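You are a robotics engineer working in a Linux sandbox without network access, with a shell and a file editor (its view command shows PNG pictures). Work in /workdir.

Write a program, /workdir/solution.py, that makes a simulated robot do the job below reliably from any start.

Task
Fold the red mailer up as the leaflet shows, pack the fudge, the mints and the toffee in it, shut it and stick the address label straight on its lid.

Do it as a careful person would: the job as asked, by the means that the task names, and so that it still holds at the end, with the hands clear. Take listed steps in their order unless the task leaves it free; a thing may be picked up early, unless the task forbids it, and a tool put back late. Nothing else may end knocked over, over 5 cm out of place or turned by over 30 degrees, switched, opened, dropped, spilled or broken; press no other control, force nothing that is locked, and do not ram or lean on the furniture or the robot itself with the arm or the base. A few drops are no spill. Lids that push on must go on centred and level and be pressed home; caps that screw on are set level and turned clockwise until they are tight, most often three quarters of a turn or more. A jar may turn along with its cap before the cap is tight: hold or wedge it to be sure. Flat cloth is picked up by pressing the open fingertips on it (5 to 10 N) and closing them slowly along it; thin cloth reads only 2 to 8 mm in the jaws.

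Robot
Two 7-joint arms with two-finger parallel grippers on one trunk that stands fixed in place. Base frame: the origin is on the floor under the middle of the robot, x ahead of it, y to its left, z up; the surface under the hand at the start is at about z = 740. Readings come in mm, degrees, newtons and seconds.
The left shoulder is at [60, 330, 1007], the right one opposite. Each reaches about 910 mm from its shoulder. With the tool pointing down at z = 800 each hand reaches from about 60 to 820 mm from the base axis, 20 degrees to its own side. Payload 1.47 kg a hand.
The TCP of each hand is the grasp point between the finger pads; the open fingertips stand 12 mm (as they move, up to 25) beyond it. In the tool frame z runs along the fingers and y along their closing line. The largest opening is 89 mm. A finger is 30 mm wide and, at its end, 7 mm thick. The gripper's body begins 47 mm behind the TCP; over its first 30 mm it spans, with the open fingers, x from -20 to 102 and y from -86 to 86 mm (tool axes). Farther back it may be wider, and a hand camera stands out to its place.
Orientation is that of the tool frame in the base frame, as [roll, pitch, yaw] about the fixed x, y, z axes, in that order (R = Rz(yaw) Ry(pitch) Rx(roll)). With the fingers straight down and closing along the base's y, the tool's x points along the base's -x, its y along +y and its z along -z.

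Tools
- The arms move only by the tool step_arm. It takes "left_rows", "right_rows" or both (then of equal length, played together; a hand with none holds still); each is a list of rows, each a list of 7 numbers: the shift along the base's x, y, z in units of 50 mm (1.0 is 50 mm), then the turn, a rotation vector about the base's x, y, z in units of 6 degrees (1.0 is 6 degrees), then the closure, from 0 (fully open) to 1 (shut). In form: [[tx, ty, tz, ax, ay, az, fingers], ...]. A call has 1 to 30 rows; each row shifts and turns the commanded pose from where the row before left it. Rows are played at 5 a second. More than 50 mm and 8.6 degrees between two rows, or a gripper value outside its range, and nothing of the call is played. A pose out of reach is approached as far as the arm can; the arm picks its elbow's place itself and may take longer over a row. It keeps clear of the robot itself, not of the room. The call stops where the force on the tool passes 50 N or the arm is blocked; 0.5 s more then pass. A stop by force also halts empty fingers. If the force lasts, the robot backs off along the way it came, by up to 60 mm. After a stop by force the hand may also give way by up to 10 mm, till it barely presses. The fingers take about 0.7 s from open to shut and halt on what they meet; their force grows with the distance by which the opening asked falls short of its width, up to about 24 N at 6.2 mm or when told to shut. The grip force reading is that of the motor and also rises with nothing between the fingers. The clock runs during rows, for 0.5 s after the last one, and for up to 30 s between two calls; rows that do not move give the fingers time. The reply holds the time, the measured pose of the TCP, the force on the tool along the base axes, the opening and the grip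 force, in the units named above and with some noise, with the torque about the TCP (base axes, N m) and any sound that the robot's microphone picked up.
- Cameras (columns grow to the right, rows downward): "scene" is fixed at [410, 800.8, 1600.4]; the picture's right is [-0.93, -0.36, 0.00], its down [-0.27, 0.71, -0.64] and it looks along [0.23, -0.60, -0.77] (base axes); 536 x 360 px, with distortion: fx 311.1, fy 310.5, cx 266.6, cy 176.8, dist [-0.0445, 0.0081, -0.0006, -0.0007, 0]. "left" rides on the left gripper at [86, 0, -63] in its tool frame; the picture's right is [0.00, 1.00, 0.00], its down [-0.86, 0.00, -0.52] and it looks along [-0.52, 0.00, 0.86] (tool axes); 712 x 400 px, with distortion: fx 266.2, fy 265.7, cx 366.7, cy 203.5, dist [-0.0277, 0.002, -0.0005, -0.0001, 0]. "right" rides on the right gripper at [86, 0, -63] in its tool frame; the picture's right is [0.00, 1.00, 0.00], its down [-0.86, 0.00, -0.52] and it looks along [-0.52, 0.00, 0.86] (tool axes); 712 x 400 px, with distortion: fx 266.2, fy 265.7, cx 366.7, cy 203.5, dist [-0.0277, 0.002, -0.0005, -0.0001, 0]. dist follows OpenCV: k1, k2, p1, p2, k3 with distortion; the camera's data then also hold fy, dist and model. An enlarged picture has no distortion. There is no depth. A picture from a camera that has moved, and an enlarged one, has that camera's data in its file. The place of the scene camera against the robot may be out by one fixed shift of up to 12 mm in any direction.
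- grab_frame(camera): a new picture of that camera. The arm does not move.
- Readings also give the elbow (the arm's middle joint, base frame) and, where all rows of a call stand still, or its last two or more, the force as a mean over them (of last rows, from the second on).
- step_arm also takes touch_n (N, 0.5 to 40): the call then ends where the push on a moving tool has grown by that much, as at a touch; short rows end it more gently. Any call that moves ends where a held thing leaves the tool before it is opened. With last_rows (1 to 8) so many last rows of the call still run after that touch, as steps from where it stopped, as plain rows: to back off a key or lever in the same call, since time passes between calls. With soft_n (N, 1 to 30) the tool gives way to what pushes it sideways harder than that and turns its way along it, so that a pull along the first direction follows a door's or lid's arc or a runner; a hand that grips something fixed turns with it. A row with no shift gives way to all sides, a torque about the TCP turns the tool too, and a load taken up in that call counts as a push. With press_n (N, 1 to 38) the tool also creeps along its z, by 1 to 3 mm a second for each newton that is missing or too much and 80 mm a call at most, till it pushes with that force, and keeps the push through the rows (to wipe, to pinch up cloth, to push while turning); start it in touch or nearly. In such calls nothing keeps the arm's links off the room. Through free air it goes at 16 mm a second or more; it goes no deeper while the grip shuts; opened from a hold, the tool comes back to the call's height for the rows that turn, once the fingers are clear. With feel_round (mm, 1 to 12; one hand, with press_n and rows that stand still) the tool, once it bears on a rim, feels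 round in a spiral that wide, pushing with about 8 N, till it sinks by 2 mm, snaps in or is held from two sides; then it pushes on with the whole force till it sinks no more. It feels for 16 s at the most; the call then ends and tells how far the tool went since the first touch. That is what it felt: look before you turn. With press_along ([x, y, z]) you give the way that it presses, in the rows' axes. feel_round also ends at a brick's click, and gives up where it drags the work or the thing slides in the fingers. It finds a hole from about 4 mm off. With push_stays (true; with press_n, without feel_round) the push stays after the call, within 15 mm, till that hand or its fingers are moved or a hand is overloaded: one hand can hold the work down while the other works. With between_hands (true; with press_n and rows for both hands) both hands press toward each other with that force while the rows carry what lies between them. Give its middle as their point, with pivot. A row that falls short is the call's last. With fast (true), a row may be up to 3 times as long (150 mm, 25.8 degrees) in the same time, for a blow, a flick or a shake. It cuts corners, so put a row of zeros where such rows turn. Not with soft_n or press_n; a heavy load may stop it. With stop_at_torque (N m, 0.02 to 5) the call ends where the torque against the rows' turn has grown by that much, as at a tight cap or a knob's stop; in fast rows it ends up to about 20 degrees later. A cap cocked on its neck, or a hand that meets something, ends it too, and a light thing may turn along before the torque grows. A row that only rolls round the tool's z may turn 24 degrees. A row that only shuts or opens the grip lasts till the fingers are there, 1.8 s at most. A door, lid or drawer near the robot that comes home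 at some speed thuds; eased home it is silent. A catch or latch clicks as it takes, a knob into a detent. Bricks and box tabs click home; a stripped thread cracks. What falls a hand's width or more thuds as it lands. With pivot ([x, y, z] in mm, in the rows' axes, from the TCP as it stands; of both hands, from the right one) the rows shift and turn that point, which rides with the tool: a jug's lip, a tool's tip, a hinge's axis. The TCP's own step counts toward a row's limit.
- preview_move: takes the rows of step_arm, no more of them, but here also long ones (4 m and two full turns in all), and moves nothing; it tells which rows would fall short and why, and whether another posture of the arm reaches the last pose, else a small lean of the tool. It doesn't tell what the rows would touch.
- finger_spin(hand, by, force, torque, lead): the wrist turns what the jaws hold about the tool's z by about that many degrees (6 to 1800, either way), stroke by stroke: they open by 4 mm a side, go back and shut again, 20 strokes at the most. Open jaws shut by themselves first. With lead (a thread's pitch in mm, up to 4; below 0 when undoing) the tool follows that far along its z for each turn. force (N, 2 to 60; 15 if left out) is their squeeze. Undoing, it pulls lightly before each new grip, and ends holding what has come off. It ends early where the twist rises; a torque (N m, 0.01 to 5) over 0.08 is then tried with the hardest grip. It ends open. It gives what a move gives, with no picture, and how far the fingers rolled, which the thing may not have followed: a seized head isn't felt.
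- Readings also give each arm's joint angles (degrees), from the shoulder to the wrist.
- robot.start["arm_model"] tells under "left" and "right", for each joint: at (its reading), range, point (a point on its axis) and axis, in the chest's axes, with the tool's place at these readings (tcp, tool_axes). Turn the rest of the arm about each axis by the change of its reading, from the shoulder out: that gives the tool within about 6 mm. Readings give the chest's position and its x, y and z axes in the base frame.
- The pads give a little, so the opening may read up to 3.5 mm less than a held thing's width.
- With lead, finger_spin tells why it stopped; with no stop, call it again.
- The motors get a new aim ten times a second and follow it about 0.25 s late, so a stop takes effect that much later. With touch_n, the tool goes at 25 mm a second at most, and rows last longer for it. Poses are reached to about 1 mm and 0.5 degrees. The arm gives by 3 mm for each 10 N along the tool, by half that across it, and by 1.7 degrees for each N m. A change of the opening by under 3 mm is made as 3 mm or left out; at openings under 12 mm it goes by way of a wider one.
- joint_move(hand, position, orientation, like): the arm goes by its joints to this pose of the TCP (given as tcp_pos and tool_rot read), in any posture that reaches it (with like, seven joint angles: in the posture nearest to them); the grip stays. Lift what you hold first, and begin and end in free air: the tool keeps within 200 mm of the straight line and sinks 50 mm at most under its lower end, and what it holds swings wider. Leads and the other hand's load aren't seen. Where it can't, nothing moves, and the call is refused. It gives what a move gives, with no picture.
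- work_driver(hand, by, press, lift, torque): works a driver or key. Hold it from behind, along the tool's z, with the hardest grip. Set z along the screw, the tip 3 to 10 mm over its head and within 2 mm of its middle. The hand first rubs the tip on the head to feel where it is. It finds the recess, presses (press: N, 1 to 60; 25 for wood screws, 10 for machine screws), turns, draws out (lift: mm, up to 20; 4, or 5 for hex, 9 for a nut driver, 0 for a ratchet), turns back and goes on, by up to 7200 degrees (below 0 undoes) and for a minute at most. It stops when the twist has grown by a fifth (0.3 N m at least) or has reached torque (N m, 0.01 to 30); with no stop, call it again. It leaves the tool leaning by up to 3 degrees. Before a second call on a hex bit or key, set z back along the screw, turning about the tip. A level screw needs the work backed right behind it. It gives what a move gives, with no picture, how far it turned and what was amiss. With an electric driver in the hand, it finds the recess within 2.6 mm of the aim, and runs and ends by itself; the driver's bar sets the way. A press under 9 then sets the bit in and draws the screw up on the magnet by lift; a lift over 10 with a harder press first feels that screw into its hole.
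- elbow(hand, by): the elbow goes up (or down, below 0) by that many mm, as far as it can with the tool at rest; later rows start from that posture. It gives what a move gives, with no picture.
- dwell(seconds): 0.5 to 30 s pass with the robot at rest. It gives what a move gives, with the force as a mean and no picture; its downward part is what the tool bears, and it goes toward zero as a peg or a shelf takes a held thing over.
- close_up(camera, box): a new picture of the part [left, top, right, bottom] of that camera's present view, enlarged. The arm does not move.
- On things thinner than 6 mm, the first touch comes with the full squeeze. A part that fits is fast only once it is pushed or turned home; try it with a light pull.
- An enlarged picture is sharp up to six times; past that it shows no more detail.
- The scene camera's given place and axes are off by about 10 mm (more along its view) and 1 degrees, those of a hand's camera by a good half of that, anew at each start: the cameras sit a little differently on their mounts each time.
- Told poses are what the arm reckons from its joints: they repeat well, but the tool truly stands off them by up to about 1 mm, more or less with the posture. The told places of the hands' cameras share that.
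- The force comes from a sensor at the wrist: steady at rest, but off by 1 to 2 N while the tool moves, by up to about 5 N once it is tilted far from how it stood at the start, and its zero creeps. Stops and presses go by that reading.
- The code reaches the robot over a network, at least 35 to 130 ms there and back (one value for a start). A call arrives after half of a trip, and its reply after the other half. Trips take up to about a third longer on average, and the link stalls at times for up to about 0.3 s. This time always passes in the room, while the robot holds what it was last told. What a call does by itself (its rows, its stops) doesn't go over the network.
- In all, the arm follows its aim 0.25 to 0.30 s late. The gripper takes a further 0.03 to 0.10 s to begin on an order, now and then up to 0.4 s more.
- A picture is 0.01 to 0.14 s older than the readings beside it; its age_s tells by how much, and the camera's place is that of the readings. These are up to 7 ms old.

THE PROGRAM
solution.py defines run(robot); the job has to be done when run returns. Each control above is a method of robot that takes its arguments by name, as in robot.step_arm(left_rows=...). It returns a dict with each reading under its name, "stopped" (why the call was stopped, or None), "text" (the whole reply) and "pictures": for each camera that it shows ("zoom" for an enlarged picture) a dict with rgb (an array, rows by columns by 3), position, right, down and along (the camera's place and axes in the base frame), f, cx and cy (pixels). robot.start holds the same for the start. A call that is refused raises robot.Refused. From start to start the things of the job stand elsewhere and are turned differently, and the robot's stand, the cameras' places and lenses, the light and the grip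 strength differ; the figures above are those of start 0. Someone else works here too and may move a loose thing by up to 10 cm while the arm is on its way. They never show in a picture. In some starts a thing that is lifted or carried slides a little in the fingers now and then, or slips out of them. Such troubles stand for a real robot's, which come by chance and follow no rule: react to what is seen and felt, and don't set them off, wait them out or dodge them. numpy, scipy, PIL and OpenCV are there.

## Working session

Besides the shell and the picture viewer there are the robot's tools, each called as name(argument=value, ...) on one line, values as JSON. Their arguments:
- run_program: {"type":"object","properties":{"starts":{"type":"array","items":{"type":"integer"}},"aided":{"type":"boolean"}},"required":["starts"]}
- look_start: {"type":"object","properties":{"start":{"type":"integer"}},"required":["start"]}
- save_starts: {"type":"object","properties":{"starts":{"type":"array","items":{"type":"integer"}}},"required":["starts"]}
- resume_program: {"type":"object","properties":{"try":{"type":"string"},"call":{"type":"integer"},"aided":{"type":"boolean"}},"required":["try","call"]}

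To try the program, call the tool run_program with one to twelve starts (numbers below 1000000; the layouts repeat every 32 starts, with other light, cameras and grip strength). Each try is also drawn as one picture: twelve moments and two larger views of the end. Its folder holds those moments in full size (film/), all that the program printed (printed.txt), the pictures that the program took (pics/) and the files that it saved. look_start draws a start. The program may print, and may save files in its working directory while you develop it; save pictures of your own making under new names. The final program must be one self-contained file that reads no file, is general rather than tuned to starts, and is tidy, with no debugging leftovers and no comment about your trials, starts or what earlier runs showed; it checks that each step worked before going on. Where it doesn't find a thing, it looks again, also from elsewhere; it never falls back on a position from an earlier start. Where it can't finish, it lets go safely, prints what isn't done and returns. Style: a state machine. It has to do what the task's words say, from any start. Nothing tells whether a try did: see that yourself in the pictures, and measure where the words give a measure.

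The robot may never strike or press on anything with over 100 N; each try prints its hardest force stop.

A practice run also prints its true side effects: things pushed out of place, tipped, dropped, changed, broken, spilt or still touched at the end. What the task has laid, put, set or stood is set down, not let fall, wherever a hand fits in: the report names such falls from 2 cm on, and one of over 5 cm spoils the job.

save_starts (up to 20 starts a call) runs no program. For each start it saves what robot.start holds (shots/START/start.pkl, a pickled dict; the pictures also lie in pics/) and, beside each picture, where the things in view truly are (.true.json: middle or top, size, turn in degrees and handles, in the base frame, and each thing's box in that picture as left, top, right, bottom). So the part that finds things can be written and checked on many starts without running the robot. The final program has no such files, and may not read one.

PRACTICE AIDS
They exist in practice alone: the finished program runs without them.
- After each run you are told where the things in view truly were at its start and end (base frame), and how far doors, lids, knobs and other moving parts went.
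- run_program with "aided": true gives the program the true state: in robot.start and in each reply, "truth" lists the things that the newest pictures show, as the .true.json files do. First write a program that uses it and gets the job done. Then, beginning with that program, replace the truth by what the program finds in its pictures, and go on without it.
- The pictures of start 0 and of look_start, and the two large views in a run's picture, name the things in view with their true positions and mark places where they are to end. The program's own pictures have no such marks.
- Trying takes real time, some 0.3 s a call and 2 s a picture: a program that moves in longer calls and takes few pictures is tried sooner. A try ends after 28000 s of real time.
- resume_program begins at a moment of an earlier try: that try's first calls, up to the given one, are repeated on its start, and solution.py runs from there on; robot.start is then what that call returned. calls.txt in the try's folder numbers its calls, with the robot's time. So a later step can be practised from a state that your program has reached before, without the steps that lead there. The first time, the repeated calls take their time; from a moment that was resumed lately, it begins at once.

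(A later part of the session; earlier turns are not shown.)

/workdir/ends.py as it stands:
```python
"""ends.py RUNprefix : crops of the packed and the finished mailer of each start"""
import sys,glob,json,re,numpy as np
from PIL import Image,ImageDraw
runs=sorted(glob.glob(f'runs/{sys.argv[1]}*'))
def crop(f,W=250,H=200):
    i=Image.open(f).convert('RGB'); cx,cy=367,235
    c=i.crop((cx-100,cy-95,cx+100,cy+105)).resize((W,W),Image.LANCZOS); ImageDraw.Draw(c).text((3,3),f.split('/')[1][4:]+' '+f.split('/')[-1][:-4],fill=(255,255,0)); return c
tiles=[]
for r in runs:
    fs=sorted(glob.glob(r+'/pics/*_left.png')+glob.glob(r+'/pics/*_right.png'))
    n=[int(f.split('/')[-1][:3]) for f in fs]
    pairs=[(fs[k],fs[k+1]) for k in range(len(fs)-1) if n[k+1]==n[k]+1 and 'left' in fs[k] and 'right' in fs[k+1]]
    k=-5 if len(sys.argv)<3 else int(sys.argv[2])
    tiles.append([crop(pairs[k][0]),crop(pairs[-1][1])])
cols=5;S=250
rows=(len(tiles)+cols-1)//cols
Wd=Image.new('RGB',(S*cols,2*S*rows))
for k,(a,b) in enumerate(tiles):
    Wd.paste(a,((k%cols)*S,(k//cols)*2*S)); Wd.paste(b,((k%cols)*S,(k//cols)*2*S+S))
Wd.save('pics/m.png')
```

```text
truly, at the end (base frame, mm): address label middle [568.0, -17.0, 799.0], turned -97.0 degrees; red mailer right wall top middle [555.0, -98.0, 799.0], turned to 91.0 degrees (shut 90.0, open 0.0); red mailer left wall top middle [577.0, 101.0, 800.0], turned to 82.9 degrees (shut 90.0, open 0.0); red mailer right outer wall middle [555.0, -101.0, 771.0], turned to 89.5 degrees (shut 90.0, open 0.0); red mailer right lid wing middle [556.0, -90.0, 776.0], turned to 90.0 degrees (shut 90.0, open 0.0); red mailer right inner wall middle [555.0, -94.0, 771.0], turned to 88.3 degrees (shut 90.0, open 0.0); red mailer left outer wall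 middle [578.0, 105.0, 771.0], turned to 89.6 degrees (shut 90.0, open 0.0); red mailer left lid wing middle [577.0, 93.0, 776.0], turned to 89.8 degrees (shut 90.0, open 0.0); red mailer left inner wall middle [577.0, 98.0, 772.0], turned to 96.4 degrees (shut 90.0, open 0.0); red mailer front wall middle [507.0, 8.0, 770.0], turned to 89.4 degrees (shut 90.0, open 0.0); red mailer tuck flap middle [510.0, 8.0, 769.0], turned to 88.0 degrees (shut 90.0, open 0.0); red mailer lid middle [567.0, 2.0, 797.0], turned to 91.5 degrees (shut 90.0, open 0.0); label stand middle [701.0, -392.0, 775.0], turned -90.0 degrees
truly, parts that move: red mailer left inner wall turns from 90 (shut) to 0 (open) degrees: 0 at the start, 0 to 110.1 on the way, 96.4 at the end; red mailer left wall top turns from 90 (shut) to 0 (open) degrees: 0 at the start, 0 to 96.3 on the way, 82.9 at the end; red mailer left front ear turns from 90 (shut) to 0 (open) degrees: -0 at the start, -72.7 to 172 on the way, 89.5 at the end; red mailer right front ear turns from 90 (shut) to 0 (open) degrees: -0 at the start, -72.7 to 172 on the way, 89.5 at the end; red mailer left outer wall turns from 90 (shut) to 0 (open) degrees: -0 at the start, -0 to 90.4 on the way, 89.6 at the end; red mailer right wall top turns from 90 (shut) to 0 (open) degrees: 0 at the start, -0.5 to 95.5 on the way, 91 at the end; red mailer right outer wall turns from 90 (shut) to 0 (open) degrees: -0 at the start, -0.2 to 90.5 on the way, 89.5 at the end; red mailer right inner wall turns from 90 (shut) to 0 (open) degrees: 0 at the start, 0 to 100.2 on the way, 88.3 at the end
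The mailer is packed, shut and labelled.

start 380: the program ran to its end; ended at 794 s after 352 calls; force stops 0; side effects: none; picture: runs/099_start380/film.png
truly, at the start (base frame, mm): red mailer middle [552.0, 88.0, 741.0], turned -99.0 degrees; fudge middle [599.0, 371.0, 749.0], turned 62.0 degrees; red mailer inside top [556.0, 88.0, 743.0], turned -99.0 degrees; mints middle [439.0, 373.0, 749.0], turned 116.0 degrees; toffee middle [562.0, -316.0, 749.0], turned 132.0 degrees; address label middle [699.0, -251.0, 810.0], turned -123.0 degrees; red mailer left inner wall middle [585.0, 282.0, 741.0], turned to 0.0 degrees (shut 90.0, open 0.0); red mailer left wall top middle [579.0, 251.0, 741.0], turned to 0.0 degrees (shut 90.0, open 0.0); red mailer left outer wall middle [574.0, 219.0, 741.0], turned to -0.0 degrees (shut 90.0, open 0.0); red mailer left front ear middle [488.0, 227.0, 741.0], turned to -0.0 degrees (shut 90.0, open 0.0); red mailer right inner wall middle [520.0, -106.0, 741.0], turned to 0.0 degrees (shut 90.0, open 0.0); red mailer right wall top middle [525.0, -74.0, 741.0], turned to 0.0 degrees (shut 90.0, open 0.0); red mailer left back ear middle [659.0, 198.0, 741.0], turned to 0.0 degrees (shut 90.0, open 0.0); red mailer right front ear middle [446.0, -22.0, 741.0], turned to -0.0 degrees (shut 90.0, open 0.0); red mailer right outer wall middle [531.0, -42.0, 741.0], turned to -0.0 degrees (shut 90.0, open 0.0); red mailer right back ear middle [617.0, -50.0, 741.0], turned to 0.0 degrees (shut 90.0, open 0.0)
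truly, at the end (base frame, mm): address label middle [458.0, -22.0, 799.0], turned -94.0 degrees; red mailer left wall top middle [461.0, 101.0, 800.0], turned to 87.7 degrees (shut 90.0, open 0.0); red mailer right wall top middle [450.0, -99.0, 799.0], turned to 91.7 degrees (shut 90.0, open 0.0); red mailer right outer wall middle [450.0, -102.0, 771.0], turned to 89.5 degrees (shut 90.0, open 0.0); red mailer left outer wall middle [462.0, 105.0, 771.0], turned to 89.5 degrees (shut 90.0, open 0.0); red mailer left lid wing middle [461.0, 94.0, 776.0], turned to 89.1 degrees (shut 90.0, open 0.0); red mailer right lid wing middle [451.0, -90.0, 776.0], turned to 90.1 degrees (shut 90.0, open 0.0); red mailer left inner wall middle [461.0, 98.0, 771.0], turned to 91.6 degrees (shut 90.0, open 0.0); red mailer right inner wall middle [450.0, -95.0, 771.0], turned to 87.6 degrees (shut 90.0, open 0.0); red mailer lid middle [456.0, 1.0, 797.0], turned to 91.5 degrees (shut 90.0, open 0.0); red mailer front wall middle [396.0, 5.0, 770.0], turned to 89.4 degrees (shut 90.0, open 0.0); red mailer tuck flap middle [399.0, 5.0, 769.0], turned to 88.1 degrees (shut 90.0, open 0.0); red mailer back wall middle [514.0, -2.0, 771.0], turned to 90.9 degrees (shut 90.0, open 0.0); label stand middle [707.0, -256.0, 775.0], turned -123.0 degrees
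truly, parts that move: red mailer left inner wall turns from 90 (shut) to 0 (open) degrees: 0 at the start, -0.1 to 107.1 on the way, 91.6 at the end; red mailer left wall top turns from 90 (shut) to 0 (open) degrees: 0 at the start, -0.1 to 88 on the way, 87.7 at the end; red mailer left outer wall turns from 90 (shut) to 0 (open) degrees: -0 at the start, -0 to 90.4 on the way, 89.5 at the end; red mailer left front ear turns from 90 (shut) to 0 (open) degrees: -0 at the start, -74.6 to 172 on the way, 89.5 at the end; red mailer right inner wall turns from 90 (shut) to 0 (open) degrees: 0 at the start, 0 to 99.5 on the way, 87.6 at the end; red mailer right wall top turns from 90 (shut) to 0 (open) degrees: 0 at the start, -0.5 to 94.1 on the way, 91.7 at the end; red mailer left back ear turns from 90 (shut) to 0 (open) degrees: 0 at the start, -37.2 to 166.1 on the way, 89.5 at the end; red mailer right front ear turns from 90 (shut) to 0 (open) degrees: -0 at the start, -74.6 to 172 on the way, 89.5 at the end
The mailer is packed, shut and labelled.

start 383: the program ran to its end; ended at 835 s after 368 calls; force stops 0; side effects: none; picture: runs/099_start383/film.png
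truly, at the start (base frame, mm): red mailer middle [462.0, 13.0, 741.0], turned -79.0 degrees; fudge middle [426.0, 293.0, 749.0], turned -80.0 degrees; red mailer inside top [466.0, 13.0, 743.0], turned -79.0 degrees; mints middle [535.0, 274.0, 749.0], turned 73.0 degrees; toffee middle [407.0, -407.0, 749.0], turned 100.0 degrees; address label middle [657.0, -375.0, 810.0], turned -113.0 degrees; red mailer right inner wall middle [498.0, -181.0, 741.0], turned to 0.0 degrees (shut 90.0, open 0.0); red mailer right wall top middle [492.0, -149.0, 741.0], turned to 0.0 degrees (shut 90.0, open 0.0); red mailer right outer wall middle [486.0, -118.0, 741.0], turned to -0.0 degrees (shut 90.0, open 0.0); red mailer right back ear middle [570.0, -95.0, 741.0], turned to 0.0 degrees (shut 90.0, open 0.0); red mailer right front ear middle [400.0, -127.0, 741.0], turned to -0.0 degrees (shut 90.0, open 0.0); label stand middle [665.0, -379.0, 775.0], turned -113.0 degrees; red mailer right lid wing middle [656.0, -67.0, 741.0], turned to 0.0 degrees (shut 90.0, open 0.0); red mailer left inner wall middle [426.0, 206.0, 741.0], turned to 0.0 degrees (shut 90.0, open 0.0); red mailer left wall top middle [432.0, 175.0, 741.0], turned to 0.0 degrees (shut 90.0, open 0.0); red mailer left outer wall middle [438.0, 143.0, 741.0], turned to -0.0 degrees (shut 90.0, open 0.0)
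truly, at the end (base frame, mm): address label middle [416.0, -21.0, 799.0], turned -91.0 degrees; red mailer right wall top middle [416.0, -101.0, 800.0], turned to 88.1 degrees (shut 90.0, open 0.0); red mailer left wall top middle [418.0, 99.0, 800.0], turned to 89.1 degrees (shut 90.0, open 0.0); red mailer right outer wall middle [416.0, -105.0, 771.0], turned to 89.5 degrees (shut 90.0, open 0.0); red mailer left outer wall middle [418.0, 103.0, 771.0], turned to 89.5 degrees (shut 90.0, open 0.0); red mailer right lid wing middle [416.0, -93.0, 776.0], turned to 90.1 degrees (shut 90.0, open 0.0); red mailer left lid wing middle [418.0, 91.0, 776.0], turned to 90.1 degrees (shut 90.0, open 0.0); red mailer right inner wall middle [416.0, -97.0, 771.0], turned to 91.2 degrees (shut 90.0, open 0.0); red mailer left inner wall middle [418.0, 95.0, 771.0], turned to 90.2 degrees (shut 90.0, open 0.0); red mailer lid middle [418.0, -1.0, 797.0], turned to 91.5 degrees (shut 90.0, open 0.0); red mailer front wall middle [358.0, 0.0, 770.0], turned to 89.4 degrees (shut 90.0, open 0.0); red mailer back wall middle [475.0, -2.0, 771.0], turned to 90.8 degrees (shut 90.0, open 0.0); label stand middle [665.0, -379.0, 775.0], turned -113.0 degrees
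truly, parts that move: red mailer right inner wall turns from 90 (shut) to 0 (open) degrees: 0 at the start, 0 to 109.9 on the way, 91.2 at the end; red mailer right wall top turns from 90 (shut) to 0 (open) degrees: 0 at the start, 0 to 96.4 on the way, 88.1 at the end; red mailer right outer wall turns from 90 (shut) to 0 (open) degrees: -0 at the start, -0 to 90.4 on the way, 89.5 at the end; red mailer right back ear turns from 90 (shut) to 0 (open) degrees: 0 at the start, -51.6 to 171.8 on the way, 89.5 at the end; red mailer right front ear turns from 90 (shut) to 0 (open) degrees: -0 at the start, -76.1 to 172 on the way, 89.5 at the end; red mailer right lid wing turns from 90 (shut) to 0 (open) degrees: 0 at the start, 0 to 172 on the way, 90.1 at the end; red mailer left inner wall turns from 90 (shut) to 0 (open) degrees: 0 at the start, 0 to 109.7 on the way, 90.2 at the end; red mailer left wall top turns from 90 (shut) to 0 (open) degrees: 0 at the start, -0.5 to 97.2 on the way, 89.1 at the end
The mailer is packed, shut and labelled.

start 90521: the program ran to its end; ended at 935 s after 424 calls; force stops 0; side effects: none; picture: runs/099_start90521/film.png
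truly, at the start (base frame, mm): red mailer middle [547.0, 3.0, 741.0], turned -116.0 degrees; fudge middle [442.0, 393.0, 749.0], turned 92.0 degrees; red mailer inside top [551.0, 1.0, 743.0], turned -116.0 degrees; mints middle [529.0, 274.0, 749.0], turned 135.0 degrees; toffee middle [547.0, -337.0, 749.0], turned 38.0 degrees; address label middle [725.0, -295.0, 810.0], turned -124.0 degrees; red mailer right inner wall middle [462.0, -174.0, 741.0], turned to 0.0 degrees (shut 90.0, open 0.0); red mailer right back ear middle [570.0, -148.0, 741.0], turned to 0.0 degrees (shut 90.0, open 0.0); red mailer right wall top middle [475.0, -146.0, 741.0], turned to 0.0 degrees (shut 90.0, open 0.0); red mailer right outer wall middle [490.0, -116.0, 741.0], turned to -0.0 degrees (shut 90.0, open 0.0); red mailer right lid wing middle [656.0, -176.0, 741.0], turned to 0.0 degrees (shut 90.0, open 0.0); red mailer left front ear middle [524.0, 154.0, 741.0], turned to -0.0 degrees (shut 90.0, open 0.0); red mailer right front ear middle [414.0, -73.0, 741.0], turned to -0.0 degrees (shut 90.0, open 0.0); label stand middle [732.0, -300.0, 775.0], turned -124.0 degrees; red mailer left wall top middle [619.0, 151.0, 741.0], turned to 0.0 degrees (shut 90.0, open 0.0); red mailer back wall middle [627.0, -36.0, 741.0], turned to -0.0 degrees (shut 90.0, open 0.0)
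truly, at the end (base frame, mm): address label middle [440.0, -15.0, 799.0], turned -91.0 degrees; red mailer left wall top middle [439.0, 104.0, 800.0], turned to 85.0 degrees (shut 90.0, open 0.0); red mailer right wall top middle [438.0, -96.0, 799.0], turned to 90.8 degrees (shut 90.0, open 0.0); red mailer left outer wall middle [439.0, 108.0, 771.0], turned to 89.5 degrees (shut 90.0, open 0.0); red mailer left lid wing middle [439.0, 96.0, 776.0], turned to 90.1 degrees (shut 90.0, open 0.0); red mailer left inner wall middle [439.0, 100.0, 772.0], turned to 94.2 degrees (shut 90.0, open 0.0); red mailer right outer wall middle [438.0, -100.0, 771.0], turned to 89.5 degrees (shut 90.0, open 0.0); red mailer right lid wing middle [438.0, -88.0, 776.0], turned to 89.6 degrees (shut 90.0, open 0.0); red mailer right inner wall middle [438.0, -92.0, 771.0], turned to 88.5 degrees (shut 90.0, open 0.0); red mailer lid middle [439.0, 4.0, 797.0], turned to 91.5 degrees (shut 90.0, open 0.0); red mailer front wall middle [379.0, 4.0, 770.0], turned to 89.4 degrees (shut 90.0, open 0.0); red mailer back wall middle [497.0, 4.0, 771.0], turned to 90.8 degrees (shut 90.0, open 0.0)
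truly, parts that move: red mailer right inner wall turns from 90 (shut) to 0 (open) degrees: 0 at the start, 0 to 106.7 on the way, 88.5 at the end; red mailer right back ear turns from 90 (shut) to 0 (open) degrees: 0 at the start, -34.4 to 167.8 on the way, 89.5 at the end; red mailer right wall top turns from 90 (shut) to 0 (open) degrees: 0 at the start, 0 to 97.5 on the way, 90.8 at the end; red mailer right outer wall turns from 90 (shut) to 0 (open) degrees: -0 at the start, -0 to 90.4 on the way, 89.5 at the end; red mailer right lid wing turns from 90 (shut) to 0 (open) degrees: 0 at the start, 0 to 172 on the way, 89.6 at the end; red mailer left front ear turns from 90 (shut) to 0 (open) degrees: -0 at the start, -73.6 to 172 on the way, 89.5 at the end; red mailer right front ear turns from 90 (shut) to 0 (open) degrees: -0 at the start, -73.6 to 172 on the way, 89.5 at the end; red mailer left wall top turns from 90 (shut) to 0 (open) degrees: 0 at the start, -0.5 to 85.7 on the way, 85 at the end
The mailer is packed, shut and labelled.
```

```bash
cd /workdir && python3 ends.py 099 && cmp solution.py final_099.py && cmp solution.py runs/099_start383/solution.py && echo same && grep -nE "open\(|import |truth|pickle|start [0-9]|runs/" solution.py | cut -c1-140; grep -n "#" solution.py | grep -v -- "----" | cut -c1-170; wc -l solution.py; sed -n 470,498p src/g_job.py
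```

```text
same
7:import math
8:import re
9:from collections import Counter, namedtuple
11:import cv2
12:import numpy as np
13:from scipy.spatial.transform import Rotation
369:# Each panel's outline is given along its crease and away from it.
439:# Ranges of hue, saturation and value. Things may lie in deep shade, in full sun or under a glare.
926:# The jaws always slope by 45 degrees; the wrist may swing aside about their closing line to spare the elbow.
1018:# What one hand sweeps at the table's edge, and what either hand sweeps later on, in the mailer's frame.
1717:            # Between the jaws, the hand knows the sweet's place better than the camera does.
1817 solution.py
            self.start(hand, way[:1], way + SIDE_IN + OFF_SIDE)
            self.follow(hand, way[1:], step=10, wait=1)
        if self.follow(hand, SIDE_IN[:-1], step=3, touch_n=25):
            raise Trouble("a finger has landed on the side wall")
        self.latch(hand)
        self.follow(hand, OFF_SIDE[:1], wait=2)
        self.follow(hand, OFF_SIDE[1:])
        self.let_go_front(OTHER[hand])
        self.watch(glance=[hand])
        if self.box[f"{hand} outer"] > 80:
            self.box.update(side_wall(hand, *LATCHED))
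        return self.decide

    def roll_side(self, hand):
        """The holding hand tips the mailer a little, so that a finger gets under the flat side panel."""
        holder = OTHER[hand]
        level, side = self.hands.aim[holder], SIDE[holder]
        tipped = swung(level, self.frame.world([103 * side, 0, 0]), turn(*self.frame.axes[:, 1] * 8 * side))
        self.start(hand, TO_SIDE[:1], TO_SIDE + UNDER_SIDE + SIDE_UP + SIDE_OVER + SIDE_IN + OFF_SIDE)
        self.hands.move({hand: self.of(hand, TO_SIDE[1]), holder: tipped})
        self.hands.move({hand: self.of(hand, UNDER_SIDE), holder: [tipped, tipped, level]}, step=15)
        self.follow(hand, SIDE_UP, step=20, wait=1)
        self.follow(hand, SIDE_OVER, step=10, wait=1)

    def latch(self, hand):
        """The jaws squeeze the tabs over their slots, then hold the wall loosely while the palm presses it home."""
        hands = self.hands
        hands.heard = ""
        for gap, force in ((9.8, 16), (9.8, 19), (8.6, 24), (10.5, 19), (8.6, 29), (9.2, 19), (9.8, 29), (8.6, 29)):
```

View /workdir/pics/m.png

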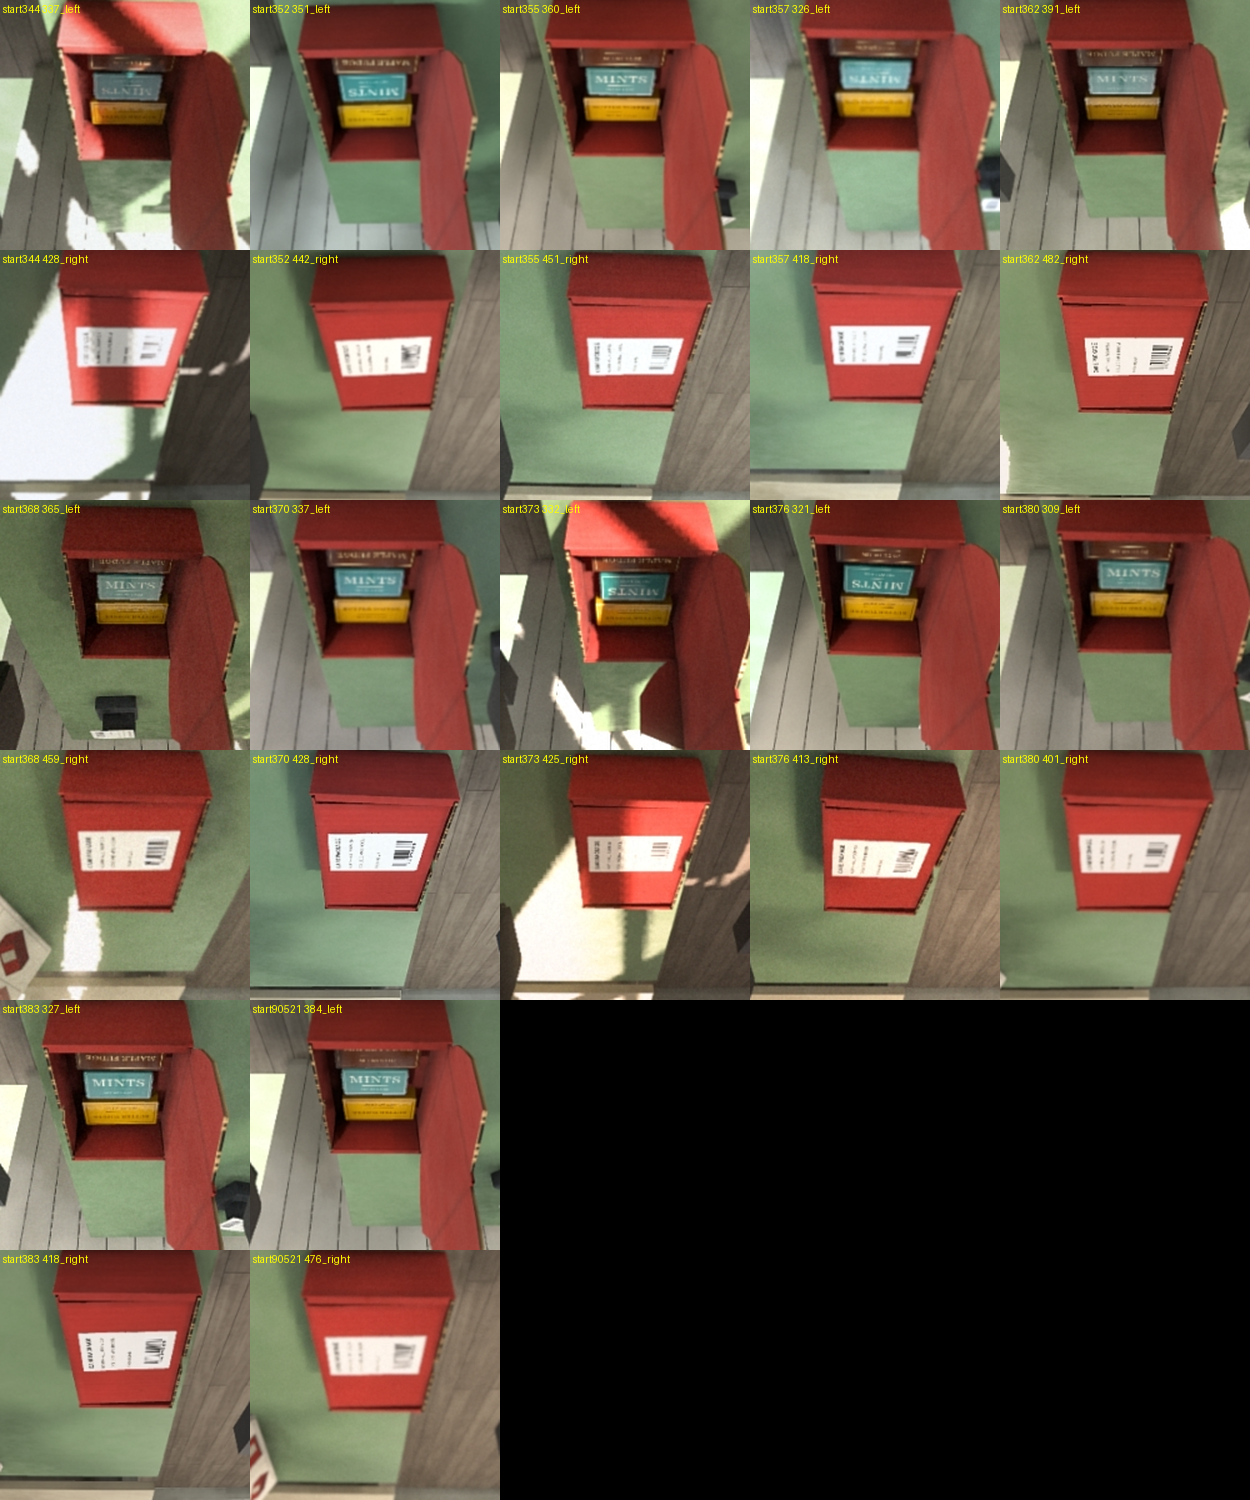

